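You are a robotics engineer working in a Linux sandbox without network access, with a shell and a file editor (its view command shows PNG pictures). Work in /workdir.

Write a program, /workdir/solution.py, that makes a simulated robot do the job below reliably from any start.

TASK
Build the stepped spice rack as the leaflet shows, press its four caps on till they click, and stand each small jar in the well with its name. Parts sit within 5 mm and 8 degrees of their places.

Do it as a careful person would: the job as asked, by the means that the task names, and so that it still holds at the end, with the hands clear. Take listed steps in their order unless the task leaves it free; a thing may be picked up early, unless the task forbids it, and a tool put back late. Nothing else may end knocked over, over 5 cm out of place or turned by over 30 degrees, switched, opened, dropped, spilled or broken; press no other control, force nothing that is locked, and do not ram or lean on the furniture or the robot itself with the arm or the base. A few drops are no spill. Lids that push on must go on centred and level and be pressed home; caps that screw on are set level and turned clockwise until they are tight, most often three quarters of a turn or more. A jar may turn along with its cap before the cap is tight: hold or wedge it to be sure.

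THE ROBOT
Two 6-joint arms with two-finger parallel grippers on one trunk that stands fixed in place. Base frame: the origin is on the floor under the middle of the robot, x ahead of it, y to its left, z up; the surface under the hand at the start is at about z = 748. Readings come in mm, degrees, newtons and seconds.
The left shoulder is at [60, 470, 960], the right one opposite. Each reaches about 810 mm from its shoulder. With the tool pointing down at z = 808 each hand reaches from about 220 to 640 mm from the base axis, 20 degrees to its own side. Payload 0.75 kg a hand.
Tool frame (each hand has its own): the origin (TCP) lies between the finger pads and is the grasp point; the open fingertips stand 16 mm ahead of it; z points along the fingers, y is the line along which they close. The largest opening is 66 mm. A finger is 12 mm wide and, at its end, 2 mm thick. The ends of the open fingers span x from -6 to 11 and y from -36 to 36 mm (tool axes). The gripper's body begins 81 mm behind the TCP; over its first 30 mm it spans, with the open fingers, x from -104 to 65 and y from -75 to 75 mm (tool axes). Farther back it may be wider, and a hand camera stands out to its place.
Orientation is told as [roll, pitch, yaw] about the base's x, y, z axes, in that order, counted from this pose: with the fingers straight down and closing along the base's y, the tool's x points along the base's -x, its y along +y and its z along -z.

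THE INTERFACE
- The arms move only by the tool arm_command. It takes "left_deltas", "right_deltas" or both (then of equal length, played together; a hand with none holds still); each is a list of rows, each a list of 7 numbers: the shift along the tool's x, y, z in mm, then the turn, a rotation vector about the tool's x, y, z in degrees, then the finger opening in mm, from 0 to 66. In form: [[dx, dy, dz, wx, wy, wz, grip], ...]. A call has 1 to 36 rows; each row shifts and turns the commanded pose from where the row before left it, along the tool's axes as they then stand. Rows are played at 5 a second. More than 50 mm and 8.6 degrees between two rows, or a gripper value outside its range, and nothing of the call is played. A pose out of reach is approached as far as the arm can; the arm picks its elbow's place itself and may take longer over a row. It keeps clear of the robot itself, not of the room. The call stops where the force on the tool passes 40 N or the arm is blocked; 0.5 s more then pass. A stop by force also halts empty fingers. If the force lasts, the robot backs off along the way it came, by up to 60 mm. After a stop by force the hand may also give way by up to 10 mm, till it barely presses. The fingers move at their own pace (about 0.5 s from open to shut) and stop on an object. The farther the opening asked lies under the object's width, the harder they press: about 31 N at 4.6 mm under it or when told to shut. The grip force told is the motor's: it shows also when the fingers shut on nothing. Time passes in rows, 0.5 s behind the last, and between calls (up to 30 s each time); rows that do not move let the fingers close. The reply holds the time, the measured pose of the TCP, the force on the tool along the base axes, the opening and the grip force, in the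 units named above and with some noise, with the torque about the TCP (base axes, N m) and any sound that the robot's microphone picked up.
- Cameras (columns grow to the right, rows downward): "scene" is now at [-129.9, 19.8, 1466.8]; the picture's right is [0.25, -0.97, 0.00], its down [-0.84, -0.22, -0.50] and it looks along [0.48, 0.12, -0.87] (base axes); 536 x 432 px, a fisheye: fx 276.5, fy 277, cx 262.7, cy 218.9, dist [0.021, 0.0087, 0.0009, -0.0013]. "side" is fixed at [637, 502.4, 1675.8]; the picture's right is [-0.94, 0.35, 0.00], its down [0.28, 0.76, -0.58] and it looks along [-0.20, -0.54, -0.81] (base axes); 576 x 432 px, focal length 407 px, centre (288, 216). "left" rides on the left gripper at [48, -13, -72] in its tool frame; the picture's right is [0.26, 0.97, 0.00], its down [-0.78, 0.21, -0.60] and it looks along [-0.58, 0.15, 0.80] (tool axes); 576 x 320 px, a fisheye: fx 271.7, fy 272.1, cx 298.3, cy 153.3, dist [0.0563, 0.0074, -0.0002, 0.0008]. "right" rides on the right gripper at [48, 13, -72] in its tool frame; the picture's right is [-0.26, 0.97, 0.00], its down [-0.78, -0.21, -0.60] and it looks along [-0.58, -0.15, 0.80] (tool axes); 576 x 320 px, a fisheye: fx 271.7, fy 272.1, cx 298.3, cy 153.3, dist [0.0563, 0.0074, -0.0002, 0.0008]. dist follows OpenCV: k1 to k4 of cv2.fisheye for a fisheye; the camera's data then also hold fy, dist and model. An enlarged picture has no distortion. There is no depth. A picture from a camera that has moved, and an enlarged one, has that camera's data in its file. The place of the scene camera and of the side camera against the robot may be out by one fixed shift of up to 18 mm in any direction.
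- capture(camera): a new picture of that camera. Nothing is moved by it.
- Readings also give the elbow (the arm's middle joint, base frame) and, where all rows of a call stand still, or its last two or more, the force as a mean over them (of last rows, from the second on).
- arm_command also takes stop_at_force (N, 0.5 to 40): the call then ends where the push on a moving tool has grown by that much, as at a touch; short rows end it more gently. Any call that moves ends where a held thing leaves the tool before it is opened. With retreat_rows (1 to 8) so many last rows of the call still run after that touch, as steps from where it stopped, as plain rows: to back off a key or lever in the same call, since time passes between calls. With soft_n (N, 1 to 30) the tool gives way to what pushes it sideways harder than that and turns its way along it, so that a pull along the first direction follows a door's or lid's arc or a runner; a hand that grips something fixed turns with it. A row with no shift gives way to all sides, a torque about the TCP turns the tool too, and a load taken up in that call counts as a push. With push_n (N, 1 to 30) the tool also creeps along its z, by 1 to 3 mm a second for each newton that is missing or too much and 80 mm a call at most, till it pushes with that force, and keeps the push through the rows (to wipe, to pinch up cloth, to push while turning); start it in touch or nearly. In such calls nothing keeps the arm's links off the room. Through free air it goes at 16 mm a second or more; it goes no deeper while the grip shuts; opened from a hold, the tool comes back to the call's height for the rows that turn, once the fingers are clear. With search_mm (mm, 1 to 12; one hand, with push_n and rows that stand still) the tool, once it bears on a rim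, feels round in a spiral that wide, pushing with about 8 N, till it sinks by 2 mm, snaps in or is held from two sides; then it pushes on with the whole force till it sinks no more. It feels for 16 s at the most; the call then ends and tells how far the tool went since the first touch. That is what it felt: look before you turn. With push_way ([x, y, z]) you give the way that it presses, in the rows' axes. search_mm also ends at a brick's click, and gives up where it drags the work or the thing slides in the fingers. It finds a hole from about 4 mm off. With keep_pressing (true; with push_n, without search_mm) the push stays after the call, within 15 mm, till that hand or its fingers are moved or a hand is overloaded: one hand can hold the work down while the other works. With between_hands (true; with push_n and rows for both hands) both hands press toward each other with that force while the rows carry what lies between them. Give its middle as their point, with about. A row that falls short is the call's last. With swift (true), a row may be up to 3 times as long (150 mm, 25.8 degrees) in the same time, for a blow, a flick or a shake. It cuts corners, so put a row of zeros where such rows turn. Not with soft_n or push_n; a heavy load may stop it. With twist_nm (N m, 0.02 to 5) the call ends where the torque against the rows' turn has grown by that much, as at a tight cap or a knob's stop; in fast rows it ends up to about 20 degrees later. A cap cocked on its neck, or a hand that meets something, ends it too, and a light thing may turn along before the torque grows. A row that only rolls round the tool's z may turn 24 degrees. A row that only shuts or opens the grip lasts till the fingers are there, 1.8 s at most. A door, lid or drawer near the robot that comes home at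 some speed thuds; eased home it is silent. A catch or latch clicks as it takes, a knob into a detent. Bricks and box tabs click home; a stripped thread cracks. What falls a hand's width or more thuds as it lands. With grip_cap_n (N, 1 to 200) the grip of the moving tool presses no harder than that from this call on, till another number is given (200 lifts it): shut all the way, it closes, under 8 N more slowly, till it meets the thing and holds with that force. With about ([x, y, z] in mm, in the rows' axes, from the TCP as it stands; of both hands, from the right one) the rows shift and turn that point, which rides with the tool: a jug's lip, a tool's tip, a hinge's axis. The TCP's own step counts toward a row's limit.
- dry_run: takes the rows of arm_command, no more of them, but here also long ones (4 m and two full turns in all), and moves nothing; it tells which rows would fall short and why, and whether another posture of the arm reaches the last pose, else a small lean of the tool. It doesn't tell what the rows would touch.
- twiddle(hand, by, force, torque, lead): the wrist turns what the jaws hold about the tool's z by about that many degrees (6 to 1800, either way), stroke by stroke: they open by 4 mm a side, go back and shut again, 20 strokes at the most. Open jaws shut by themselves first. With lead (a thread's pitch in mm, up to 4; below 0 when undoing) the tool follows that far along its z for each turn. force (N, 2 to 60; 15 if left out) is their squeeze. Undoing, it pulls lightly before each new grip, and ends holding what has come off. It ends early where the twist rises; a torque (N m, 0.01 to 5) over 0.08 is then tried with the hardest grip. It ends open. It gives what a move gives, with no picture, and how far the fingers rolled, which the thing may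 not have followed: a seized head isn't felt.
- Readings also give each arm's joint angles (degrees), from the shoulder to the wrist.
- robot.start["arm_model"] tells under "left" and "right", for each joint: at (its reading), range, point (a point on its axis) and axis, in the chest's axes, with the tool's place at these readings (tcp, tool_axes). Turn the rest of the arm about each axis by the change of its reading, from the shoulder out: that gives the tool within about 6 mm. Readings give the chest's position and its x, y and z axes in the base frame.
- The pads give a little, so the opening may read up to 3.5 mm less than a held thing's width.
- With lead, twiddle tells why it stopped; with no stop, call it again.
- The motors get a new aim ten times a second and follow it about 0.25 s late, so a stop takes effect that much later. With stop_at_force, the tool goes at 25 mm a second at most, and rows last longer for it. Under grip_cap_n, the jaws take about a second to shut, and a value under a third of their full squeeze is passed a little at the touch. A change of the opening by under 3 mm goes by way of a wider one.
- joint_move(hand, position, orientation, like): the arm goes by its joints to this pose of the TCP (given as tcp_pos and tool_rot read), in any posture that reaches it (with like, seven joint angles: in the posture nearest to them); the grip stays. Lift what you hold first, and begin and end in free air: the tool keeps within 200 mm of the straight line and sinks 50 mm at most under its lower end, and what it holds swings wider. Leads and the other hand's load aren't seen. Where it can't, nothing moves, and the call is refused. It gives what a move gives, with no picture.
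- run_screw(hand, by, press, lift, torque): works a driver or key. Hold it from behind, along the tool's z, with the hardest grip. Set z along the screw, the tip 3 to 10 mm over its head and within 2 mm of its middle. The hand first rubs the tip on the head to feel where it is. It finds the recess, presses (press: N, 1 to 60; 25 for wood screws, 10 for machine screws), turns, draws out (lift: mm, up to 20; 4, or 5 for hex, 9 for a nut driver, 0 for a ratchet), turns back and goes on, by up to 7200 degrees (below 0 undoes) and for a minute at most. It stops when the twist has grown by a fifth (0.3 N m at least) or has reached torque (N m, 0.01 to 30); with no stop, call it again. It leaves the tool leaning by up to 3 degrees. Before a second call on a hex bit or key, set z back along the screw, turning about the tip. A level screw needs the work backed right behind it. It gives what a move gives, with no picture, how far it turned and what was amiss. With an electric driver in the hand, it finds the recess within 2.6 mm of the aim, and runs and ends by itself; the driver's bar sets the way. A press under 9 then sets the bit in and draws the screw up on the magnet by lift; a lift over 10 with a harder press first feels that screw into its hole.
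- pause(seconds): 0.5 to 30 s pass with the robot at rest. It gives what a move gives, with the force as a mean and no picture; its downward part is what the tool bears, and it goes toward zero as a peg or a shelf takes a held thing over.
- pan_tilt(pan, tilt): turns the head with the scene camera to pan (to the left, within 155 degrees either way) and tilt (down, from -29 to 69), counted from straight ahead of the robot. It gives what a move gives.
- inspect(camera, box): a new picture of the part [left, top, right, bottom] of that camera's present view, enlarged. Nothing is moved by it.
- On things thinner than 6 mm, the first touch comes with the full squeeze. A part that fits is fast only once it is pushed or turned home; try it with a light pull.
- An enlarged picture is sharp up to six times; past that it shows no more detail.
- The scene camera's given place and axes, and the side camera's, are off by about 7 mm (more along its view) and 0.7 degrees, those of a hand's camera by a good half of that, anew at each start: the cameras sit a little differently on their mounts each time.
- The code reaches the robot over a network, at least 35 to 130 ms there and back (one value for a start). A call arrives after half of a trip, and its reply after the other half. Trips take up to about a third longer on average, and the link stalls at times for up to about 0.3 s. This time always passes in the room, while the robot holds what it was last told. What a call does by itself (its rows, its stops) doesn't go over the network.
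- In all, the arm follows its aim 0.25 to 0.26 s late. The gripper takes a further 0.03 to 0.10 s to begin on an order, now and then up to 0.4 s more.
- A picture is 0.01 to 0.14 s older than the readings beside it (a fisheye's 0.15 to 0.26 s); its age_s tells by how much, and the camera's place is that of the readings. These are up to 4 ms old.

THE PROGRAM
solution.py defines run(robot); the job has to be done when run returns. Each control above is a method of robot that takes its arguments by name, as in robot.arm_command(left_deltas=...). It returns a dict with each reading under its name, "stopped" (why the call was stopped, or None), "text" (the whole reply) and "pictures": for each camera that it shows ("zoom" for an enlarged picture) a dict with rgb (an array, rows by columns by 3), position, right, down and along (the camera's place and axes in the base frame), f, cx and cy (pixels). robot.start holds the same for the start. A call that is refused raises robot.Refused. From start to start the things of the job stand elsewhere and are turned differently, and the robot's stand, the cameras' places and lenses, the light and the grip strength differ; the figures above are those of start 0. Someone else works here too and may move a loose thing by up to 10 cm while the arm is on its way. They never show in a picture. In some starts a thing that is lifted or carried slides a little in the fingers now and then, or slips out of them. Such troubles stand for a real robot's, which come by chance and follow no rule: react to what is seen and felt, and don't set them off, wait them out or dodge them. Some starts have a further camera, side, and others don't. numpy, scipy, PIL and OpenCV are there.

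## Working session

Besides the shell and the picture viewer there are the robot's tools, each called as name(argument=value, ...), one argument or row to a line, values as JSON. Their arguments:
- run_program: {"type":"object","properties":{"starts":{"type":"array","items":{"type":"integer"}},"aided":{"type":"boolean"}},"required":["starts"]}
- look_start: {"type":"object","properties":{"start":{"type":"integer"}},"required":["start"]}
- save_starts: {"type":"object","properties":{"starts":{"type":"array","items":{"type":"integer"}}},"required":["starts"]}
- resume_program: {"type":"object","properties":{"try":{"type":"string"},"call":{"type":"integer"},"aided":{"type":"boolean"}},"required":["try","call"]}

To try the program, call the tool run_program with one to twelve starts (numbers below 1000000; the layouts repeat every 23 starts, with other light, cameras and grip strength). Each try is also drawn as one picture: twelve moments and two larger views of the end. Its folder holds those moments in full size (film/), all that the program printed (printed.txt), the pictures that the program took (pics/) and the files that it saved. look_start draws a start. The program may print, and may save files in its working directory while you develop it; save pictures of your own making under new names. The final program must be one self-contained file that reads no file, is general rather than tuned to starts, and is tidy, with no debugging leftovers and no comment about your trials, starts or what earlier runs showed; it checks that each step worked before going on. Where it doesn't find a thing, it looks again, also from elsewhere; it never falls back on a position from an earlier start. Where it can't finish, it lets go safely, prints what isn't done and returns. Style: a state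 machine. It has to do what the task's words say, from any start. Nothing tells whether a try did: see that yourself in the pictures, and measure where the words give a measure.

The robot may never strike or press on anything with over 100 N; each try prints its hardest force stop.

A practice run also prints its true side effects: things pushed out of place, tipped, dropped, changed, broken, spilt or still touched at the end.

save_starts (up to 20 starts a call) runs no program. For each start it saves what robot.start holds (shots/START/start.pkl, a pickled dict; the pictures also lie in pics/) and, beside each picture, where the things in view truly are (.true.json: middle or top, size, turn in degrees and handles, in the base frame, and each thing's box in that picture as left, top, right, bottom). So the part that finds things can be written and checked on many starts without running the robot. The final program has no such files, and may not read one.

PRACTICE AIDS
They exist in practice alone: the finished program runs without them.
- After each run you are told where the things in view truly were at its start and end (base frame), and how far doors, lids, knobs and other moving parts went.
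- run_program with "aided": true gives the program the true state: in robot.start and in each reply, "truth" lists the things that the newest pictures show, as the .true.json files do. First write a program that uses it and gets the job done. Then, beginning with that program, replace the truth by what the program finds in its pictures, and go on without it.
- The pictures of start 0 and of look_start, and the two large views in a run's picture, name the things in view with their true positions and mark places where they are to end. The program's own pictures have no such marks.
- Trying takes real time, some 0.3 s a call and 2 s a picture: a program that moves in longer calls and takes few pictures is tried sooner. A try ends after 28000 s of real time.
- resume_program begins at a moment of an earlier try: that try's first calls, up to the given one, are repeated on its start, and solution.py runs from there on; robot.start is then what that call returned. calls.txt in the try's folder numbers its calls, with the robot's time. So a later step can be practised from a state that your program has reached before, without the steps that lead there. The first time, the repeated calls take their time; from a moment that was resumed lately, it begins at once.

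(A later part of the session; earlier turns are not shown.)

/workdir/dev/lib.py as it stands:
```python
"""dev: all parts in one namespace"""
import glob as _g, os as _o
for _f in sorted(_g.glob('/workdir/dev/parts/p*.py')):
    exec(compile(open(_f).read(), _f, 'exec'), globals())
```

```bash
cd /workdir/dev; cat parts/p90_machine.py
```

```text
# ----------------------------------------------------------------------------------------------
# The state machine
# ----------------------------------------------------------------------------------------------

class Builder:
    """Each state does one piece of the work, checks it, and returns the state that follows."""

    LOOKOUTS = ((30, 60), (-60, 130), (-90, 20), (-70, 290), (80, 300), (-60, 450), (100, 450),
                (170, 300))

    def __init__(self, robot):
        self.world = World(robot)
        self.seats = leaflet_seats()
        self.seat = self.part = self.transfer = self.socket = None
        self.tries = collections.Counter()

    def run(self, state):
        while state:
            self.checkpoint(state)  # DEV
            try:
                state = state()
            except Bumped as bump:
                log("  BUMPED", bump)
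                state = self.recover

    def checkpoint(self, state):  # DEV
        pass  # DEV

    def again(self, what, limit):
        """Counts a try at something for the present seat; false once there have been too many."""
        self.tries[self.seat, what] += 1
        return self.tries[self.seat, what] <= limit

    @property
    def arm(self):
        return self.transfer.arm

    def head_box(self, part):
        """What the head camera is to see of a part too long for the hand camera."""
        return None if part.round else (part.middle, 0.62 * length(np.subtract(*part.shape.bounds())))

    def lookouts(self, arm):
        return place(self.world.one("board").frame, [(x, y * arm.side, 0) for x, y in self.LOOKOUTS])

    # Finding things

    def survey(self):
        """Finds the parts with the head camera, and calibrates both arms against them."""
        world = self.world
        tiles = world.survey()
        if tiles is None or world.missing("plinth"):
            return self.survey if self.again("survey", 2) else self.finish
        views = [view for arm in world.arms for view in world.calibrate(arm, self.lookouts(arm))]
        world.review(tiles, views)
        if any(world.missing(kind) for kind in STOCK):
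            world.sift(views, tiles + views)
        if not (world.find_front(tiles) or world.find_front(views)):
            return self.survey if self.again("survey", 2) else self.finish
        log("missing", {k: world.missing(k) for k in STOCK if world.missing(k)})
        return self.choose

    def search(self):
        """Looks for missing parts with the head camera, then from over the bench."""
        world = self.world
        if not self.again("search", 4):
            return self.finish
        for arm in world.arms:
            world.transit(arm, arm.parking)
        tiles = world.screened(world.head.tiles())
        world.discover(tiles)
        for arm in world.arms:
            for spot in self.lookouts(arm):
                if self.seat.name not in world.missing(self.seat.kind):
                    return self.choose
                views = world.calibrate(arm, [spot])
                world.sift(views, views + tiles)
        return self.choose

    # Bringing a part

    def choose(self):
        """Takes the next step of the leaflet and plans how a part gets there."""
        world = self.world
        self.seat = next((seat for seat in self.seats if seat.part is None), None)
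        if self.unclicked() and (self.seat is None or self.seat.kind in ("cap", "rail")):
            return self.press
        if self.seat is None:
            return self.finish
        goal = world.one("plinth").frame @ self.seat.frame
        parts = [part for part in world.loose() if part.name == self.seat.name]
        if not parts:
            return self.search
        routes = [(route, part) for part in parts
                  if (route := Planner(world.arms, part, world.obstacles(part)).route(goal))]
        if not routes or not self.again("fetch", 12):
            return self.finish
        route, self.part = min(routes, key=lambda entry: entry[0][0].cost)
        self.transfer = route[0]
        log("STEP", self.seat.words, "cost %.1f" % route[0].cost, [(t.arm.hand, *np.round(t.end[:2, 3]).tolist()) for t in route], "grasp", np.round(self.transfer.grasp.tool[:3, 3]), "tilt %.0f" % (180 - lean_of(route[-1].end @ route[-1].grasp.tool)))
        return self.fetch

    def fetch(self):
        """Goes to the part, makes sure that it is still there, and takes it."""
        world, arm, part, grasp = self.world, self.arm, self.part, self.transfer.grasp
        part.frame = self.transfer.start
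        tool = part.frame @ grasp.tool
        opening = Terrain(world.obstacles(part)).opening(tool, grasp.width)
        rises = np.arange(25.0, 120.0, 5.0)
        tools = np.array([shifted(tool, rise * UP) for rise in rises])
        rise = rises[np.argmax(Terrain([part]).finger_gap(tools, opening, 14.0) > 10.0)]
        world.transit(arm, arm.lifted(tool, rise), opening)
        slack = {"rail": (2.5, 6.0, 0.7), "shelf": (3.0, 3.0, 1.5)}.get(part.kind, (3.0, 3.0, 0.7))
        doubt = part.doubt(slack, (0.5, 3.0 * (part.kind == "shelf"), 1.5), part.frame)
        if part.round:
            doubt = part.doubt((3.0, 3.0, 0.7), (0.0, 0.0, 5.0))
        fit = world.look(arm, [doubt], self.head_box(part))
        if not fit or fit.doubted:
            return self.lose
        if world.refresh(fit.views[0], [other for other in world.loose() if other is not part
                                        and other.shape.distance(place(inverse(other.frame), tool[None, :3, 3]))[0] < 70.0]):
            return self.search
        if length(part.frame[:3, 3] - self.transfer.start[:3, 3]) > 6.0:
            return self.choose
        tool = part.frame @ grasp.tool
        arm.column(tool, rise, 0.0)
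        fit = world.look(arm, [part.doubt((1.0, 1.0, 0.3), (0.0, 0.0, 0.7))])
        if not fit or fit.doubted:
            arm.column(tool, 0.0, rise)
            return self.lose
        tool = part.frame @ grasp.tool
        log("  before closing", twist_between(np.eye(4), inverse(tool) @ arm.tool))
        if length(twist_between(tool, arm.tool)[:3]) > 2.0:
            arm.slide([tool] * 2)
        offset = twist_between(np.eye(4), inverse(tool) @ arm.tool)
        arm.grip(0.0)
        log("  width", arm.width)
        if not -5.0 < arm.width - grasp.width < 2.5:
            arm.grip(opening)
            arm.column(tool, 0.0, rise)
            return self.lose
        arm.held = part
        arm.grasp = grasp.tool @ nudged(np.eye(4), offset * (1, 0, 1, 0, 1, 0))
        arm.column(arm.tool, 0.0, 30.0)
        return self.carry

    def lose(self):
        """The part is not where it was thought to be."""
        self.world.parts.remove(self.part)
        return self.search

    def weigh_up(self, doubts=(), rivals=(), wide=True):
        """Measures how the part sits in the fingers; false if that cannot be seen."""
        arm, part = self.arm, self.part
        part.frame = arm.load
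        shift, turn = ((2.0, 0.7, 1.5), (1.0, 2.5, 1.0)) if wide else (0.3, (0.2, 0.3, 0.2))
        slid = [shifted(part.frame, -depth * UP) for depth in (6.0, 12.0, 20.0)]
        fit = self.world.look(arm, [part.doubt(shift, turn, arm.tool @ pose(FINGERTIP)), *doubts],
                              self.head_box(part), (part, [*rivals, *slid]))
        return bool(fit) and not any(group in fit.doubted for group in ([part], self.world.rack()))

    def carry(self):
        """Takes the part to over its seat, or puts it down where it can be taken anew."""
        world, arm, end = self.world, self.arm, self.transfer.end
        rise = 25.0 + self.transfer.final * ENTRY[self.part.kind]
        world.transit(arm, arm.lifted(end @ arm.grasp, rise))
        if self.transfer.final:
            spin = inverse(world.one("plinth").frame @ self.seat.frame) @ end
            self.socket = Socket(self.seat, world.rack(), spin)
            return self.insert
        if not self.weigh_up():
            return self.recover
        arm.column(end @ arm.grasp, rise, -1.0)
        self.let_go()
        fit = world.look(arm, [self.part.doubt((2.0, 2.0, 0.5), (0.5, 0.5, 2.0))])
        return self.choose if fit and not fit.doubted else self.lose

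    def let_go(self):
        arm, part = self.arm, self.part
        tool = arm.tool
        arm.relax()
        part.frame = arm.load
        arm.held = None
        arm.grip(Terrain(self.world.obstacles(part)).opening(tool, self.transfer.grasp.width))
        arm.column(tool, 0.0, 35.0)

    # Mounting it

    def insert(self):
        """Lines the part up over its seat by sight, and works it in."""
        arm, part, socket = self.arm, self.part, self.socket
        if not self.again(self.transfer, 4) or not self.weigh_up(socket.doubts()):
            return self.recover
        hovers = [socket.over(socket.hover(first)) @ arm.grasp for first in range(len(FEET[part.kind]))]
        first = int(np.argmin([strain(arm.calibration.joints(tool)) + 0.002 * (
            place(inverse(tool), place(socket.plinth.frame, foot))[0])
            for tool, foot in zip(hovers, self.seat.feet)]))
        for _ in range(2):
            arm.go(hovers[first])
            miss = socket.miss(arm.load)
            log("  hover miss", first, (miss - np.multiply.outer(socket.hover(first), UP)).round(1).tolist())
            if np.abs(miss[first, :2]).max() < 0.8:
                break
        arm.slide([socket.frame(offsets) @ arm.grasp for offsets in socket.way_in(first)])
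        log("  felt", socket.miss(arm.load).round(1).tolist())
        seen = self.weigh_up(socket.doubts(), socket.rivals())
        miss = socket.miss(part.frame)
        log("  IN?", seen, miss.round(1).tolist())
        if (not seen or np.abs(miss[:, :2]).max() > 2.5
                or miss[:, 2].max() > TRIED_AT[part.kind] + (4.5 if part.kind == "cap" else 3.0)):
            arm.column(arm.tool, 0.0, socket.entry - TRIED_AT[part.kind] + 14.0)
            return self.insert
        if TRIED_AT[part.kind]:
            heights = np.linspace(TRIED_AT[part.kind], -1.5, round(TRIED_AT[part.kind] / 3) + 2)
            arm.slide([socket.over(height) @ arm.grasp for height in heights[1:]])
            log("  sunk", socket.miss(arm.load).round(1).tolist())
        return self.release

    def unclicked(self):
        """How many of the mounted caps have not clicked, or have come off again."""
        sounds = self.world.robot.sounds
        return sum(part.kind == "cap" for part in self.world.rack()) - sounds["snap"] + sounds["pop"]

    def press(self):
        """Presses a cap with shut fingertips until it clicks; the caps take turns, newest first."""
        world = self.world
        seats = [seat for seat in reversed(self.seats) if seat.kind == "cap" and seat.part]
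        seat = seats[self.tries[self.seat, "press"] % len(seats)]
        cap = seat.part
        self.transfer = Planner(world.arms, cap, world.obstacles(cap), PRESSES).easiest([cap.frame])
        if not self.transfer or not self.again("press", 2 * len(seats)):
            return self.finish
        log("PRESS", seat.words, self.arm.hand, self.transfer.cost, dict(world.robot.sounds))
        arm, touch = self.arm, inverse(cap.frame) @ self.transfer.start @ self.transfer.grasp.tool
        world.transit(arm, arm.lifted(cap.frame @ touch, 22.0), 0.0)
        socket = Socket(seat, world.rack(), inverse(seat.frame) @ cap.seated)
        fit = world.look(arm, socket.doubts())
        if not fit or world.rack() in fit.doubted:
            return self.recover
        tool = socket.over(0.0) @ touch
        arm.go(shifted(tool, 6.0 * UP))
        snaps = world.robot.sounds["snap"]
        for force in (6.0, 13.0, 20.0, 28.0):
            arm.slide([tool] * 2, -force * UP)
            log("  press", force, (arm.tool - tool)[:3, 3], arm.force)
            if world.robot.sounds["snap"] > snaps:
                break
        arm.column(tool, 0.0, 25.0)
        return self.choose

    def release(self):
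        """Lets go and sees whether the part stays in its place."""
        part, socket = self.part, self.socket
        self.let_go()
        part.frame = socket.over(0.0)
        fit = self.world.look(self.arm, [part.doubt(1.0, 0.7), *socket.doubts()],
                              self.head_box(part), (part, socket.rivals()[1:]))
        if not fit or [part] in fit.doubted:
            return self.lose
        log("  STAYS", socket.miss(part.frame).round(1).tolist())
        if np.abs(socket.miss(part.frame)).max() < (4.5 if part.kind == "cap" else 2.8):
            self.seat.part, part.seated = part, self.seat.frame @ socket.spin
        return self.choose

    # Troubles, and the end

    def recover(self):
        """Backs off after something unforeseen; a part still held is put down to be taken anew."""
        world = self.world
        if not self.transfer or not self.again("recover", 6):
            return self.finish
        arm, part = self.arm, self.arm.held
        arm.relax()
        if part and arm.width < self.transfer.grasp.width - 6.0:
            arm.held = None
            world.parts.remove(part)
        arm.column(arm.tool, 0.0, 35.0)
        if not arm.held:
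            return self.choose
        planner = Planner([arm], part, world.obstacles(part),
                          [Grasp(arm.grasp, self.transfer.grasp.width, 0.0)])
        places = sorted(planner.free_places()[:-1], key=lambda frame: length(frame[:3, 3] - part.position))
        self.transfer = planner.easiest(places) or self.transfer
        return self.finish if self.transfer.final else self.carry

    def finish(self):
        undone = [seat.words for seat in self.seats if seat.part is None]
        print("Not done: " + ", ".join(undone) if undone else "The rack is built and filled.")


def run(robot):
    builder = Builder(robot)
    builder.run(builder.survey)
```

```bash
cd /workdir/dev; cat parts/p10_geometry.py parts/p20_kinematics.py parts/p35_kit.py
```

```text
import collections
import itertools
import math
import re
import time

import cv2
import numpy as np
from scipy.optimize import linear_sum_assignment
from scipy.spatial import ConvexHull
from scipy.spatial.transform import Rotation

# ----------------------------------------------------------------------------------------------
# Rigid poses (4 x 4 matrices, millimetres)
# ----------------------------------------------------------------------------------------------

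UP = np.array([0.0, 0.0, 1.0])
FINGERS_DOWN = np.diag([-1.0, 1.0, -1.0])


LOGFILE = [None]  # DEV


RECORDS = []  # DEV


def record(kind, arm, before, q, aim):  # DEV
    import sys  # DEV
    RECORDS.append((kind, sys._getframe(2).f_code.co_name, arm.hand, before, q, arm.linkage.solve(aim), arm.q, arm.lead(q, np.zeros(6)), arm.linkage.weight(q), arm.held and arm.held.kind, arm.reply["time_s"]))  # DEV


def log(*words):  # DEV
    if LOGFILE[0]:  # DEV
        print(*words, file=LOGFILE[0], flush=True)  # DEV


def unit(v):
    v = np.asarray(v, float)
    return v / np.maximum(np.linalg.norm(v, axis=-1, keepdims=True), 1e-12)


def length(v):
    return float(np.linalg.norm(v))


def wrap(degrees):
    return (degrees + 180.0) % 360.0 - 180.0


def rotation(vector):
    """Rotation matrix of a rotation vector in degrees."""
    return cv2.Rodrigues(np.radians(np.asarray(vector, float)))[0]


def rotation_vector(matrix):
    return np.degrees(Rotation.from_matrix(matrix).as_rotvec())


def pose(position=(0, 0, 0), axes=None):
    result = np.eye(4)
    result[:3, 3] = position
    if axes is not None:
        result[:3, :3] = axes
    return result


def flat_pose(x, y, z, yaw):
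    return pose((x, y, z), rotation((0, 0, yaw)))


def inverse(frame):
    return pose(-frame[:3, :3].T @ frame[:3, 3], frame[:3, :3].T)


def place(frame, points):
    return np.asarray(points, float) @ frame[:3, :3].T + frame[:3, 3]


def shifted(frame, offset):
    return pose(frame[:3, 3] + offset, frame[:3, :3])


def nudged(frame, twist, centre=None):
    """The frame shifted by twist[:3] and turned by twist[3:] about a centre, in world axes."""
    centre = frame[:3, 3] if centre is None else centre
    turn = rotation(twist[3:])
    return pose(centre + twist[:3] + turn @ (frame[:3, 3] - centre), turn @ frame[:3, :3])


def twist_between(start, end):
    """The twist for which nudged(start, twist) is end."""
    return np.r_[end[:3, 3] - start[:3, 3], rotation_vector(end[:3, :3] @ start[:3, :3].T)]


def yaw_of(frame):
    return math.degrees(math.atan2(frame[1, 0], frame[0, 0]))


def lean_of(frame):
    """Degrees between the frame's z axis and the vertical."""
    return math.degrees(math.acos(np.clip(frame[2, 2], -1.0, 1.0)))


def tool_axes(heading, tilt=0.0):
    """Fingers down, then tilted forward toward the heading; the hand camera trails behind."""
    return rotation((0, 0, heading)) @ rotation((0, -tilt, 0)) @ FINGERS_DOWN


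# ----------------------------------------------------------------------------------------------
# Arm kinematics
# ----------------------------------------------------------------------------------------------

HANDS = ("left", "right")
UPPER_ARM = np.array([60.0, 0.0, 300.0])
FOREARM = 300.0
WRIST_TO_TCP = 200.0


def about_y(degrees):
    c, s = math.cos(math.radians(degrees)), math.sin(math.radians(degrees))
    return np.array([[c, 0.0, s], [0.0, 1.0, 0.0], [-s, 0.0, c]])


def about_z(degrees):
    c, s = math.cos(math.radians(degrees)), math.sin(math.radians(degrees))
    return np.array([[c, -s, 0.0], [s, c, 0.0], [0.0, 0.0, 1.0]])


class Linkage:
    """One arm: waist, shoulder, elbow, forearm roll, wrist pitch and tool roll, in degrees."""

    def __init__(self, shoulder, mirrored):
        self.shoulder = np.asarray(shoulder, float)
        self.sign = -1.0 if mirrored else 1.0

    def chain(self, q):
        """Tool pose, a point on each joint's axis, and each axis."""
        s = self.sign
        waist = about_z(s * q[0])
        upper = waist @ about_y(q[1])
        fore = upper @ about_y(q[2])
        rolled = fore @ about_z(s * q[3])
        hand = rolled @ about_y(q[4])
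        elbow = self.shoulder + upper @ UPPER_ARM
        wrist = elbow + FOREARM * fore[:, 2]
        tool = pose(wrist + WRIST_TO_TCP * hand[:, 2], hand @ about_z(s * q[5]))
        points = np.array([self.shoulder, self.shoulder, elbow, wrist, wrist, wrist])
        axes = np.array([s * UP, waist[:, 1], waist[:, 1], s * fore[:, 2], rolled[:, 1],
                         s * hand[:, 2]])
        return tool, points, axes

    def forward(self, q):
        return self.chain(q)[0]

    def elbow(self, q):
        """The elbow's position for many postures at once."""
        azimuth = np.radians(self.sign * q[:, 0])
        slope = np.radians(q[:, 1]) + math.atan2(UPPER_ARM[0], UPPER_ARM[2])
        return self.shoulder + length(UPPER_ARM) * np.c_[
            np.sin(slope) * np.cos(azimuth), np.sin(slope) * np.sin(azimuth), np.cos(slope)]

    def jacobian(self, q, point=None):
        """Twist (mm, degrees) of a point that rides with the tool, for one degree of each joint."""
        tool, points, axes = self.chain(q)
        point = tool[:3, 3] if point is None else point
        return np.vstack([np.radians(np.cross(axes, point - points)).T, axes.T])

    def weight(self, q):
        """Torque of the arm's own weight on each joint, in N m."""
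        tool, points, axes = self.chain(q)
        centres = ((points[1] + points[2]) / 2, 0.45 * points[2] + 0.55 * points[3],
                   place(tool, (-10.0, 0.0, -120.0)))
        torque = np.zeros(6)
        for centre, newtons, joints in zip(centres, (7.8, 6.9, 8.8), (2, 3, 6)):
            lever = (centre - points[:joints]) / 1000.0
            torque[:joints] += newtons * (lever[:, 0] * axes[:joints, 1]
                                          - lever[:, 1] * axes[:joints, 0])
        return torque

    def solve(self, tool):
        """Joint angles of the elbow-up posture for one pose or many; NaN where out of reach."""
        reach = tool[..., :3, 3] - WRIST_TO_TCP * tool[..., :3, 2] - self.shoulder
        span, upper = np.linalg.norm(reach, axis=-1), length(UPPER_ARM)
        span = np.where((span > 60.0) & (span < upper + FOREARM), span, np.nan)
        azimuth = np.arctan2(reach[..., 1], reach[..., 0])
        slope = np.arctan2(np.hypot(reach[..., 0], reach[..., 1]), reach[..., 2])
        bend = np.arccos((span**2 - upper**2 - FOREARM**2) / (2 * upper * FOREARM))
        rise = np.arccos((span**2 + upper**2 - FOREARM**2) / (2 * span * upper))
        crook, dip = math.atan2(UPPER_ARM[0], UPPER_ARM[2]), slope - rise + bend
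        out = np.stack([np.cos(azimuth), np.sin(azimuth), 0.0 * azimuth], axis=-1)
        sine, cosine = np.sin(dip)[..., None], np.cos(dip)[..., None]
        forearm = np.stack([cosine * out - sine * UP, np.cross(UP, out), sine * out + cosine * UP],
                           axis=-2)
        wrist = forearm @ tool[..., :3, :3]
        pitch = np.arccos(np.clip(wrist[..., 2, 2], -1.0, 1.0))
        twist = np.arctan2(wrist[..., 1, 2], wrist[..., 0, 2])
        roll = np.arctan2(wrist[..., 2, 1], -wrist[..., 2, 0])
        s = self.sign
        return np.degrees(np.stack([s * azimuth, slope - rise - crook, bend + crook, s * twist,
                                    pitch, s * roll], axis=-1))


# ----------------------------------------------------------------------------------------------
# The kit. Each part's origin is the middle of its underside. In the finished rack x runs from
# the front to the back and y to the left.
# ----------------------------------------------------------------------------------------------

TABLE_TOP, BOARD_TOP = 748.0, 760.0
BOARD_HALF = np.array([169.7, 429.5])
HOLDERS = ((-105.0, 90.0), (-105.0, -90.0))
PLINTH_HEIGHT, GROOVE_DEPTH = 20.0, 12.0
SIDE_Y = 145.0
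LOW_PEG, HIGH_PEG = (-42.4, 30.0), (21.0, 78.0)
PEG_HEIGHT = 24.0
SHELF_THICKNESS, WELL_DEPTH, WELL_PITCH = 14.0, 8.0, 51.0
RAIL_SEAT = (63.5, 105.0)
JAR_RADIUS, JAR_HEIGHT = 20.0, 70.0
CAP_RADIUS, CAP_HEIGHT = 9.0, 18.0
WEIGHTS = {"side": 0.7, "shelf": 1.3, "rail": 0.3, "jar": 0.7, "cap": 0.0}


def plinth_shape():
    shape = Shape().box((-88, -162, 0), (88, 162, PLINTH_HEIGHT))
    for y in (SIDE_Y, -SIDE_Y):
        shape.loop([(x, y + across, PLINTH_HEIGHT) for x, across in
                    ((-75.6, -5.5), (75.6, -5.5), (75.6, 5.5), (-75.6, 5.5))])
    return shape


def side_shape():
    low, high = LOW_PEG[1], HIGH_PEG[1]
    shape = Shape().prism([(-75, 0), (75, 0), (75, 125), (69, 125), (69, 115), (58, 115), (58, 125),
                           (52, 125), (52, high), (-10, high), (-10, low), (-75, low)], -5, 5)
    for front, back, top in ((-75, 75, low), (-10, 75, high), (52, 75, 115), (52, 58, 125),
                             (69, 75, 125)):
        shape.box((front, -5, 0), (back, 5, top), outlined=False)
    for x, z in (LOW_PEG, HIGH_PEG):
        shape.drum(x, 0, 4.0, z, z + PEG_HEIGHT - 0.5).ring(x, 0, z + PEG_HEIGHT - 0.2, 3.5)
        shape.lathe(x, 0, [(4.0, z), (4.0, z + PEG_HEIGHT - 1.0)])
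    return shape


def shelf_shape():
    shape = Shape().box((-28, -156, 0), (28, 156, SHELF_THICKNESS))
    for well in range(-2, 3):
        shape.ring(0, well * WELL_PITCH, SHELF_THICKNESS, 21.0)
    for y in (SIDE_Y, -SIDE_Y):
        shape.ring(0, y, SHELF_THICKNESS, 4.5)
    return shape


def rail_shape():
    inner, outer = SIDE_Y - 5.8, SIDE_Y + 5.8
    shape = Shape()
    for near, far, bottom in ((-158, 158, 10), (-inner, inner, 0), (outer, 158, 0),
                              (-158, -outer, 0)):
        shape.box((-5, near, bottom), (5, far, 20), outlined=False)
    half = [(inner, 0), (inner, 10), (outer, 10), (outer, 0), (158, 0), (158, 20)]
    profile = half + [(-y, z) for y, z in reversed(half)]
    for x in (-5, 5):
        shape.loop([(x, y, z) for y, z in profile])
    shape.lines += [(np.array([-5.0, y, z]), np.array([5.0, y, z])) for y, z in profile]
    return shape


def jar_shape():
    glass, filling, lid = 18.6, 46.5, 55.5
    shape = Shape().drum(0, 0, glass, 0, lid).drum(0, 0, JAR_RADIUS, lid, JAR_HEIGHT)
    for z, radius in ((JAR_HEIGHT, JAR_RADIUS), (JAR_HEIGHT, 17.6), (lid, JAR_RADIUS),
                      (filling, glass), (1, glass)):
        shape.ring(0, 0, z, radius)
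    shape.lathe(0, 0, [(glass, 2), (glass, filling)])
    return shape.lathe(0, 0, [(JAR_RADIUS, lid), (JAR_RADIUS, JAR_HEIGHT)])


def cap_shape():
    shoulder, crown = 13.5, 5.8
    shape = Shape().drum(0, 0, CAP_RADIUS, 0, shoulder).drum(0, 0, crown, 0, CAP_HEIGHT)
    shape.ring(0, 0, CAP_HEIGHT, crown).ring(0, 0, 0, CAP_RADIUS)
    return shape.lathe(0, 0, [(CAP_RADIUS, 0), (CAP_RADIUS, shoulder), (crown + 0.6, CAP_HEIGHT)])


def board_shape():
    """The work board, from the middle of its top, with the two holders for the sides."""
    shape = Shape().box((*-BOARD_HALF, TABLE_TOP - BOARD_TOP), (*BOARD_HALF, 0))
    for x, y in HOLDERS:
        for near in (-16.0, 5.6):
            shape.box((x + near, y - 30, 0), (x + near + 10.4, y + 30, 13))
    return shape


def leaflet_shape():
    """The leaflet on its easel, from the middle of its lower edge."""
    half, depth, height = 212.0, 140.0, 275.0
    shape = Shape().line((0, -half, 3), (0, half, 3))
    for y in (half, -half):
        shape.line((0, y, 3), (depth / 3, y, height / 3 + 2))
    for step in np.arange(8) / 8:
        shape.box((depth * step + 2, -half, 0), (depth + 20, half, height * step + 3), False)
    return shape


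SHAPES = {"plinth": plinth_shape(), "side": side_shape(), "shelf": shelf_shape(),
          "rail": rail_shape(), "jar": jar_shape(), "cap": cap_shape(), "board": board_shape(),
          "leaflet": leaflet_shape()}


class Part(Body):
    """A thing of the job. Once it is mounted, seated is its pose in the plinth's frame."""

    def __init__(self, kind, frame, name="", shape=None):
        super().__init__(shape or SHAPES[kind], frame, name or kind)
        self.kind = kind
        self.seated = None

    @property
    def mounted(self):
        return self.seated is not None

    @property
    def round(self):
        return self.kind in ("jar", "cap")

    @property
    def middle(self):
        return place(self.frame, self.shape.middle)

    @property
    def upright(self):
        return lean_of(self.frame) < 30.0

    def overlaps(self, other):
        """Whether the two reach well into each other."""
        low, high = self.shape.bounds()
        points = np.vstack([box_points(low + 4.0, high - 4.0, 5.0), self.shape.middle])
        points = place(inverse(other.frame) @ self.frame, points[self.shape.distance(points) < -3.0])
        return other.kind != "board" and bool((other.shape.distance(points) < -1.0).any())

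    def doubt(self, shift, turn, frame=None):
        """The spread of the pose, about a frame or else in world axes about the part's middle."""
        frame = pose(self.middle) if frame is None else frame
        scatter = own_spread(frame, shift, turn)
        if self.round:
            scatter[3:] -= np.outer(self.frame[:3, 2], self.frame[:3, 2]) @ scatter[3:]
        return [self], np.where(np.abs(scatter) > 1e-6, scatter, 0.0), frame[:3, 3]
```

```bash
cd /workdir/dev; cat parts/p50_arm.py parts/p80_seats.py exp.py lg.sh
```

```text
# ----------------------------------------------------------------------------------------------
# Arms: calibration against what the hand camera sees, and moves that allow for sag and friction
# ----------------------------------------------------------------------------------------------

class Bumped(Exception):
    """A move was stopped before its end."""


class Listener:
    """Passes calls on to the robot, and counts the sounds that its replies report."""

    def __init__(self, robot):
        self.start, self.Refused = robot.start, robot.Refused
        self.robot, self.sounds = robot, collections.Counter()

    def call(self, control, **arguments):
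        reply = getattr(self.robot, control)(**arguments)
        self.sounds.update(re.findall(r"[a-z]+", " ".join(re.findall(r"heard:(.*)", reply["text"]))))
        return reply


class Calibration:
    """Maps an arm's joint readings to where its tool and its camera truly are."""

    JOINTS, BASE, SAG, MOUNT = slice(0, 6), slice(6, 12), slice(12, 18), slice(18, 24)
    PRIOR = np.array([1.2, 2.0, 2.0, 2.5, 2.5, 2.5, 10.0, 10.0, 4.0, 0.3, 0.3, 0.5,
                      1e-3, 0.06, 0.1, 0.6, 0.6, 1e-3, 3.5, 3.5, 3.5, 0.45, 0.45, 0.45])
    NOISE = np.diag(np.array([0.45, 0.45, 0.45, 0.12, 0.12, 0.12]) ** 2)

    def __init__(self, linkage, mount):
        self.linkage, self.mount = linkage, mount
        self.values = np.zeros(len(self.PRIOR))
        self.covariance = np.diag(self.PRIOR**2)
        self.sightings = []
        self.local = np.zeros(6)

    @property
    def shoulder(self):
        return self.linkage.shoulder + self.values[self.BASE][:3]

    def offsets(self, q):
        return self.values[self.JOINTS] + self.values[self.SAG] * self.linkage.weight(q)

    def modelled(self, q):
        return nudged(self.linkage.forward(q + self.offsets(q)), self.values[self.BASE],
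                      self.linkage.shoulder)

    def tool(self, q):
        return nudged(self.modelled(q), self.local)

    def camera(self, tool):
        return tool @ nudged(self.mount, self.values[self.MOUNT])

    def rough_joints(self, tools):
        """Joint angles for many poses at once, without the small terms."""
        base = nudged(np.eye(4), self.values[self.BASE], self.linkage.shoulder)
        return self.linkage.solve(inverse(base) @ tools) - self.values[self.JOINTS]

    def joints(self, tool):
        """The readings at which the tool is at this pose; NaN if it is out of reach."""
        q = self.rough_joints(nudged(tool, -self.local))
        return q - self.values[self.SAG] * self.linkage.weight(q)

    def slope(self, q):
        """The camera's modelled pose, and its twist for a unit of each value."""
        tool = self.modelled(q)
        camera = self.camera(tool)
        joints = self.linkage.jacobian(q + self.offsets(q), camera[:3, 3])
        base = np.eye(6)
        base[:3, 3:] = np.radians(np.cross(np.eye(3), camera[:3, 3] - self.linkage.shoulder)).T
        return camera, np.hstack([joints, base, joints * self.linkage.weight(q),
                                  np.kron(np.eye(2), tool[:3, :3])])

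    def doubt(self, q):
        """Covariance of the camera's pose at these readings."""
        slope = self.slope(q)[1]
        return slope @ self.covariance @ slope.T + 2.0 * self.NOISE

    def learn(self, q, camera, information):
        """Adds a measured camera pose and fits all values anew."""
        weight = np.linalg.inv(np.linalg.inv(information + 1e-6 * np.eye(6)) + self.NOISE)
        self.sightings.append((q, camera, weight))
        del self.sightings[12:-24]
        for _ in range(2):
            normal, push = np.diag(self.PRIOR**-2), -self.values / self.PRIOR**2
            for readings, seen, weight in self.sightings:
                expected, slope = self.slope(readings)
                miss = twist_between(expected, seen)
                if len(self.sightings) > 4:
                    weight = weight / math.sqrt(1.0 + miss @ weight @ miss / 20.0)
                normal += slope.T @ weight @ slope
                push += slope.T @ weight @ miss
            self.covariance = np.linalg.inv(normal)
            self.values = self.values + self.covariance @ push
        tool = camera @ inverse(self.camera(np.eye(4)))
        self.local = twist_between(self.modelled(q), tool)


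class Arm:
    """One arm with its gripper. Poses are true ones, in the frame of the head camera's survey."""

    GIVE = np.array([0.14, 0.14, 0.13, 0.55, 0.45, 0.55])
    FRICTION = np.array([0.17, 0.10, 0.37, 0.15, 0.15, 0.15])
    LOADED_FRICTION = np.array([0.0, 0.09, 0.0, 0.0, 0.0, 0.0])
    ROWS_PER_CALL = 36

    def __init__(self, robot, hand):
        self.robot, self.hand = robot, hand
        self.side = 1.0 if hand == "left" else -1.0
        shoulder = np.add(robot.start["arm_model"][hand]["point"][1], robot.start["chest position"])
        self.linkage = Linkage(shoulder, hand == "left")
        self.read(robot.start)
        self.aim = self.reading
        self.opening = FULL_OPENING
        self.held, self.grasp = None, None
        told = View(robot.start["pictures"][hand]).told
        self.calibration = Calibration(self.linkage, inverse(self.reading) @ told)
        self.parking = self.linkage.solve(pose((150.0, 720.0 * self.side, 1100.0),
                                               tool_axes(60.0 * self.side)))

    def read(self, reply):
        turn = Rotation.from_euler("xyz", reply[self.hand + "_tool_rot"], degrees=True)
        self.reading = pose(reply[self.hand + "_tcp_pos"], turn.as_matrix() @ FINGERS_DOWN)
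        self.q = self.linkage.solve(self.reading)
        self.width = reply[self.hand + "_width"]
        self.force = np.array(reply[self.hand + "_wrist_force"])
        self.reply = reply

    @property
    def tool(self):
        return self.calibration.tool(self.q)

    @property
    def load(self):
        """The pose of the held part."""
        return self.tool @ inverse(self.grasp)

    def screens(self):
        """The arm as bodies that hide things from other cameras, each with a margin."""
        points = self.linkage.chain(self.q)[1]
        found = [(Body(gripper_shape(self.width, HAND_BOXES), self.tool), 3.0)]
        for start, end in zip(points[1:3], points[2:4]):
            axes = Rotation.align_vectors(end - start, UP)[0].as_matrix()
            link = Shape().drum(0, 0, LINK_RADIUS, -40.0, length(end - start) + 40.0)
            found.append((Body(link, pose(start, axes)), 10.0))
        return found

    def yielding(self, q, force, point=None):
        """How far the joints give way to a force on the tool."""
        return self.GIVE * np.degrees(force @ self.linkage.jacobian(q, point)[:3]) / 1000.0

    def lead(self, q, way):
        """How far the command must run ahead of joints that move this way."""
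        weight = self.linkage.weight(q)
        friction = self.FRICTION + self.LOADED_FRICTION * np.abs(weight)
        lead = np.sign(way) * friction - self.GIVE * weight
        if self.held:
            middle = place(self.linkage.forward(q) @ inverse(self.grasp), self.held.shape.middle)
            lead += self.yielding(q, WEIGHTS[self.held.kind] * UP, middle)
        return lead

    def swing(self, q):
        """A move by the joints through free air; unlike rows, it leaves no drift in the command."""
        aim = self.linkage.forward(q + self.lead(q, q - self.q))
        angles = Rotation.from_matrix(aim[:3, :3] @ FINGERS_DOWN).as_euler("xyz", degrees=True)
        try:
            before = self.q  # DEV
            self.read(self.robot.call("joint_move", hand=self.hand, position=aim[:3, 3].tolist(),
                                      orientation=angles.tolist(),
                                      like=np.insert(q, 2, 0.0).tolist()))
            record("swing", self, before, q, aim)  # DEV
        except self.robot.Refused as e:
            log("   REFUSED", e)
            return self.travel([q])
        self.aim = self.reading if self.reply["stopped"] else aim
        if self.reply["stopped"]:
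            raise Bumped(self.reply["stopped"])

    def play(self, aims, **options):
        """Sends commanded poses as rows, split where a step is too long."""
        rows = []
        for aim in aims:
            twist = twist_between(self.aim, aim)
            count = math.ceil(max(length(twist[:3]) / 49.0, length(twist[3:]) / 8.4, 1e-6))
            for stop in [nudged(self.aim, twist * k / count) for k in range(1, count)] + [aim]:
                step = inverse(self.aim) @ stop
                rows.append([*step[:3, 3].tolist(), *rotation_vector(step[:3, :3]).tolist(),
                             float(self.opening)])
                self.aim = stop
        for first in range(0, len(rows), self.ROWS_PER_CALL):
            deltas = {self.hand + "_deltas": rows[first:first + self.ROWS_PER_CALL]}
            self.read(self.robot.call("arm_command", **deltas, **options))
            if self.reply["stopped"]:
                self.aim = self.reading
                raise Bumped(self.reply["stopped"])

    def follow(self, path, push=(0.0, 0.0, 0.0), **options):
        """Moves through joint readings, a row each, with a push (N, world axes) at the tool."""
        if not np.isfinite(path).all():
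            raise Bumped("out of reach")
        q, lead, aims = self.q, self.linkage.solve(self.aim) - self.q, []
        friction = lead - self.lead(q, np.zeros(6))
        for target, force in zip(path, np.broadcast_to(push, (len(path), 3))):
            way = target - q
            lead = self.lead(target, np.zeros(6))
            most = self.lead(target, np.ones(6)) - lead
            friction = np.clip(friction + 2.0 * most * way / 0.16, -most, most)
            aims.append(self.linkage.forward(target + lead + friction
                                             + self.yielding(target, force)))
            q = target
        before = path[-2] if len(path) > 1 else self.q  # DEV
        self.play(aims, **options)
        record("follow", self, before, q, self.aim)  # DEV

    def relax(self):
        """Sets the command so that the hand pushes on nothing."""
        self.play([self.linkage.forward(self.q + self.lead(self.q, np.zeros(6)))])

    def travel(self, stations):
        """Rows along straight lines in joint space, easing in and out."""
        fine = np.vstack([np.linspace(a, b, 40) for a, b in zip([self.q, *stations], stations)])
        tools = np.array([self.linkage.forward(q) for q in fine])
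        steps = np.abs(np.diff(tools, axis=0))
        effort = np.maximum(np.linalg.norm(steps[:, :3, 3], axis=1) / 42.0,
                            np.linalg.norm(steps[:, :3, :3], axis=(1, 2)) / 0.18)
        effort = np.r_[0.0, np.cumsum(effort + 1e-9)]
        rows = math.ceil(effort[-1]) + 2
        pace = np.minimum(np.minimum(np.arange(rows), np.arange(rows)[::-1]) + 1.0, 3.0)
        marks = effort[-1] * np.cumsum(pace) / pace.sum()
        self.follow(np.array([np.interp(marks, effort, joint) for joint in fine.T]).T)

    def lifted(self, tool, rise):
        """The posture with the tool this much higher, drawn in where the reach would not do."""
        wrist = place(tool, -WRIST_TO_TCP * UP) - self.calibration.shoulder
        reach = max(length(wrist), 598.0 - rise / 30.0)
        excess = length(wrist[:2]) - math.sqrt(max(reach**2 - (wrist[2] + rise) ** 2, 0.0))
        inward = -max(excess, 0.0) * unit(wrist * (1, 1, 0))
        return self.calibration.joints(shifted(tool, rise * UP + inward))

    def column(self, tool, first, last):
        """Moves straight up or down between two heights over a pose, slowly near the pose."""
        marks = np.linspace(math.sqrt(first + 4.0), math.sqrt(last + 4.0),
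                            math.ceil(abs(last - first) / 10.0) + 2)[1:] ** 2 - 4.0
        self.follow(np.array([self.lifted(tool, rise) for rise in marks]))

    def go(self, tool):
        """A short move through free air."""
        q = self.calibration.joints(tool)
        if not np.isfinite(q).all():
            raise Bumped("out of reach")
        self.swing(q)

    def slide(self, tools, push=(0.0, 0.0, 0.0)):
        """A move in touch with things, a row for each tool pose."""
        self.follow(np.array([self.calibration.joints(tool) for tool in tools]), push)

    def grip(self, opening, **options):
        self.opening = opening
        self.play([self.aim], **options)


# ----------------------------------------------------------------------------------------------
# The leaflet's steps, and the motions by which a part is worked into its place
# ----------------------------------------------------------------------------------------------

FEET = {"side": ((75, 0, 0), (-75, 0, 0)), "shelf": ((0, SIDE_Y, 0), (0, -SIDE_Y, 0)),
        "rail": ((0, SIDE_Y, 0), (0, -SIDE_Y, 0)), "jar": ((0, 0, 0),), "cap": ((0, 0, 0),)}
ENTRY = {"side": GROOVE_DEPTH, "shelf": PEG_HEIGHT, "rail": 20.0, "jar": WELL_DEPTH,
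         "cap": PEG_HEIGHT - SHELF_THICKNESS}
TRIED_AT = {"side": 5.5, "shelf": 17.0, "rail": 4.0, "jar": 0.0, "cap": 0.0}
CARRIER = {"side": "plinth", "shelf": "side", "rail": "side", "cap": "side", "jar": "shelf"}


class Seat:
    """A part's place in the plinth's frame; its feet are the points at which it goes in."""

    def __init__(self, kind, name, position, words):
        self.kind, self.name, self.words = kind, name, words
        self.frame = pose(position)
        self.feet = place(self.frame, FEET[kind])
        self.part = None


def leaflet_seats():
    """All places, in the order in which the leaflet has them filled."""
    floor = PLINTH_HEIGHT - GROOVE_DEPTH
    ends = {"left": SIDE_Y, "right": -SIDE_Y}
    tiers = {"light shelf": LOW_PEG, "dark shelf": HIGH_PEG}
    seats = [Seat("side", "side", (0, y, floor), f"{end} side") for end, y in ends.items()]
    seats += [Seat("shelf", name, (x, 0, floor + z), name) for name, (x, z) in tiers.items()]
    seats += [Seat("cap", "cap", (x, y, floor + z + SHELF_THICKNESS), f"{end} cap of the {name}")
              for name, (x, z) in tiers.items() for end, y in ends.items()]
    seats.append(Seat("rail", "rail", (RAIL_SEAT[0], 0, floor + RAIL_SEAT[1]), "rail"))
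    for name, (x, z) in reversed(tiers.items()):
        height = floor + z + SHELF_THICKNESS - WELL_DEPTH
        seats += [Seat("jar", spice, (x, (well - 2) * WELL_PITCH, height), f"{spice} jar")
                  for well, spice in enumerate(reversed(WELLS[name]))]
    return seats


class Socket:
    """A seat as it stands now: it follows the measured poses of the parts that carry it."""

    def __init__(self, seat, rack, spin):
        self.seat, self.rack, self.spin = seat, rack, spin
        self.plinth = rack[0]
        self.entry = ENTRY[seat.kind]
        self.carriers = [min((part for part in rack if part.kind == CARRIER[seat.kind]),
                             key=lambda part: part.shape.distance(place(inverse(part.seated),
                                                                        [foot]))[0])
                         for foot in seat.feet]

    def anchors(self):
        """How far each opening is from where the plinth alone would have it."""
        into = inverse(self.plinth.frame)
        return np.array([place(into @ part.frame @ inverse(part.seated), mouth) - mouth
                         for part, mouth in zip(self.carriers, self.seat.feet + self.entry * UP)])

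    def frame(self, offsets):
        """The part's pose with each foot moved from its place by an offset in the rack's axes."""
        offsets = self.anchors() + offsets
        span = self.seat.feet[0] - self.seat.feet[-1]
        turn = np.degrees(np.cross(span, offsets[0] - offsets[-1]) / max(span @ span, 1.0))
        return (self.plinth.frame @ nudged(self.seat.frame, np.r_[offsets.mean(axis=0), turn])
                @ self.spin)

    def over(self, heights):
        return self.frame(np.multiply.outer(heights, UP))

    def miss(self, frame):
        """The offset of each foot of a part at this pose."""
        feet = place(inverse(self.plinth.frame) @ frame @ inverse(self.spin), FEET[self.seat.kind])
        return feet - self.seat.feet - self.anchors()

    def doubts(self):
        """Sets the mounted parts back to their seats, and tells how they may have shifted."""
        for part in self.rack:
            part.frame = self.plinth.frame @ part.seated
        frame = self.plinth.frame
        return [(self.rack, own_spread(frame, (1.5, 1.5, 0.0), (0.0, 0.0, 0.4)), frame[:3, 3])] + [
            part.doubt((0.5, 0.4, 0.0), (0.6 * (part.kind == "side"), 0.0, 0.15), part.frame)
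            for part in dict.fromkeys(self.carriers) if part is not self.plinth]

    def rivals(self):
        """The poses in which each foot has either gone in or stayed on top."""
        return [self.over(heights) for heights in
                itertools.product((TRIED_AT[self.seat.kind], self.entry), repeat=len(self.seat.feet))]

    def hover(self, first):
        """The feet's heights just before the first one touches."""
        return self.entry + 2.5 + 4.0 * (np.arange(len(self.seat.feet)) != first)

    def way_in(self, first):
        """Offsets of the feet, a row each: each foot in turn feels for its opening and sinks."""
        kind, count = self.seat.kind, len(self.seat.feet)
        along = unit(self.seat.feet[0] - self.seat.feet[-1]) if count > 1 else np.array([0, 1, 0])
        across = np.cross(UP, along)
        leading = (np.arange(count) == first)[:, None]
        rows = [np.multiply.outer(self.hover(first), UP)]

        def sink(heights, steps):
            rows.extend(np.linspace(rows[-1], np.multiply.outer(heights, UP), steps + 1)[1:])

        def sweep(way):
            rows.extend([rows[-1] + share * way for share in (0.5, 1, 0.3, -0.3, -1, -0.5, 0)])

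        sink(self.hover(first) - 4.5, 3)
        if kind != "cap":
            sweep(1.8 * across * leading)
        if kind in ("side", "rail", "jar"):
            sweep(1.8 * along)
        if count > 1:
            sink(self.entry - np.where(leading[:, 0], 5.0, 2.0), 3)
            sweep(2.5 * across * ~leading)
        if kind == "rail":
            sink(np.full(count, 8.0), 3)
            sweep(1.8 * across)
            sweep(1.8 * along)
        sink(np.full(count, TRIED_AT[kind]), 3)
        return rows[1:]
"""dev helpers for experiments"""
from viz import *
import lib,time,os
START=int(os.getcwd().split('start')[-1]) if 'start' in os.getcwd() else 0
if 'start' in os.getcwd(): LOGFILE[0]=open('log.txt','w')
def truth(r):
    t=r.get('truth') or []; return t['things'] if isinstance(t,dict) else t
N=[0]
def shown(self,fit):
    N[0]+=1; cv2.imwrite('fit%03d.jpg'%N[0],np.hstack([np.pad(i,((0,(536 if len(fit.views)>1 else len(i))-len(i)),(0,0),(0,0))) for i in [draw(v,fit.bodies) for v in fit.views]]))
    f=lambda t:'('+' '.join('%.1f'%x for x in t).replace('-0.0','0').replace('0.0','0')+')'
    log('   look %d sup %.2f %d'%(N[0],*fit.support()),*['| cam '+f(u.twist) if isinstance(u.members[0],View) else '| %s %.2f %d w%.2f %s'%(u.members[0].name,*fit.support(*u.members),fit.weakest(u),f(u.twist)) for u in fit.unknowns if len(u.members)>1 or not isinstance(u.members[0],View)])
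World.shown=shown
def rel(A,B):
    D=inverse(A)@B; return np.r_[D[:3,3],rotation_vector(D[:3,:3])]
CUR=[None,0]
class Proxy:
    def __getattr__(s,k):
        if k.startswith('__'): raise AttributeError(k)
        v=getattr(CUR[0],k)
        if k in('start','Refused'): return v
        def f(*a,**kw):
            CUR[1]+=1; r=v(*a,**kw)
            if r.get('stopped'): log('   STOP',k,r['stopped'])
            for line in r['text'].split('\n'):
                if 'sound' in line.lower() or 'heard' in line.lower(): log('   TEXT',line[:200])
            return r
        return f
def attach(robot): CUR[0]=robot; return Proxy()
def save(X,tag,quiet=False): pickle.dump((X,CUR[1],N[0]),open('ckpt_%s.pkl'%tag,'wb'))
def load(path):
    X,CUR[1],N[0]=pickle.load(open('/workdir/runs/'+path,'rb')); return X
def _gs(self):
    d=dict(self.__dict__); d.pop('tone',None); d.pop('reply',None); return d
def _ss(self,d):
    self.__dict__.update(d); self.tone=cv2.GaussianBlur(np.log(self.rgb.astype(np.float32)+24.0),(0,0),0.7)
View.__getstate__=_gs; View.__setstate__=_ss
T0=time.time()
def checkpoint(self,state):
    t=self.world.arms[0].reply.get('time_s',0),self.world.arms[1].reply.get('time_s',0)
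    if state.__name__ in ('choose','recover','search'):
        save((self,state.__name__),str(CUR[1]),quiet=True)
    log('[%s call %d t %.0f cpu %.0f real %.0f]'%(state.__name__,CUR[1],max(t),time.process_time(),time.time()-T0))
    pickle.dump(RECORDS,open('records.pkl','wb'))
    if STOP[0] and STOP[0](self,state.__name__): raise SystemExit
STOP=[None]
Builder.checkpoint=checkpoint
def go(robot,ckpt=None,stop=None):
    robot=attach(robot); cv2.setNumThreads(1); STOP[0]=stop
    if ckpt:
        B,name=load(ckpt); B.tries.clear()
    else: B,name=Builder(robot),'survey'
    try: B.run(getattr(B,name))
    except SystemExit: pass
    except Exception:
        import traceback; log(traceback.format_exc()); print(traceback.format_exc()[-300:])
#!/bin/bash
# short log: lg.sh run_start [from-pattern]
sed -n "/${2:-^front}/,\$p" /workdir/runs/$1/log.txt | grep -vE '^   look|^     near|^\[(fetch|carry|release|choose|press)|  width' | cut -c1-200
```

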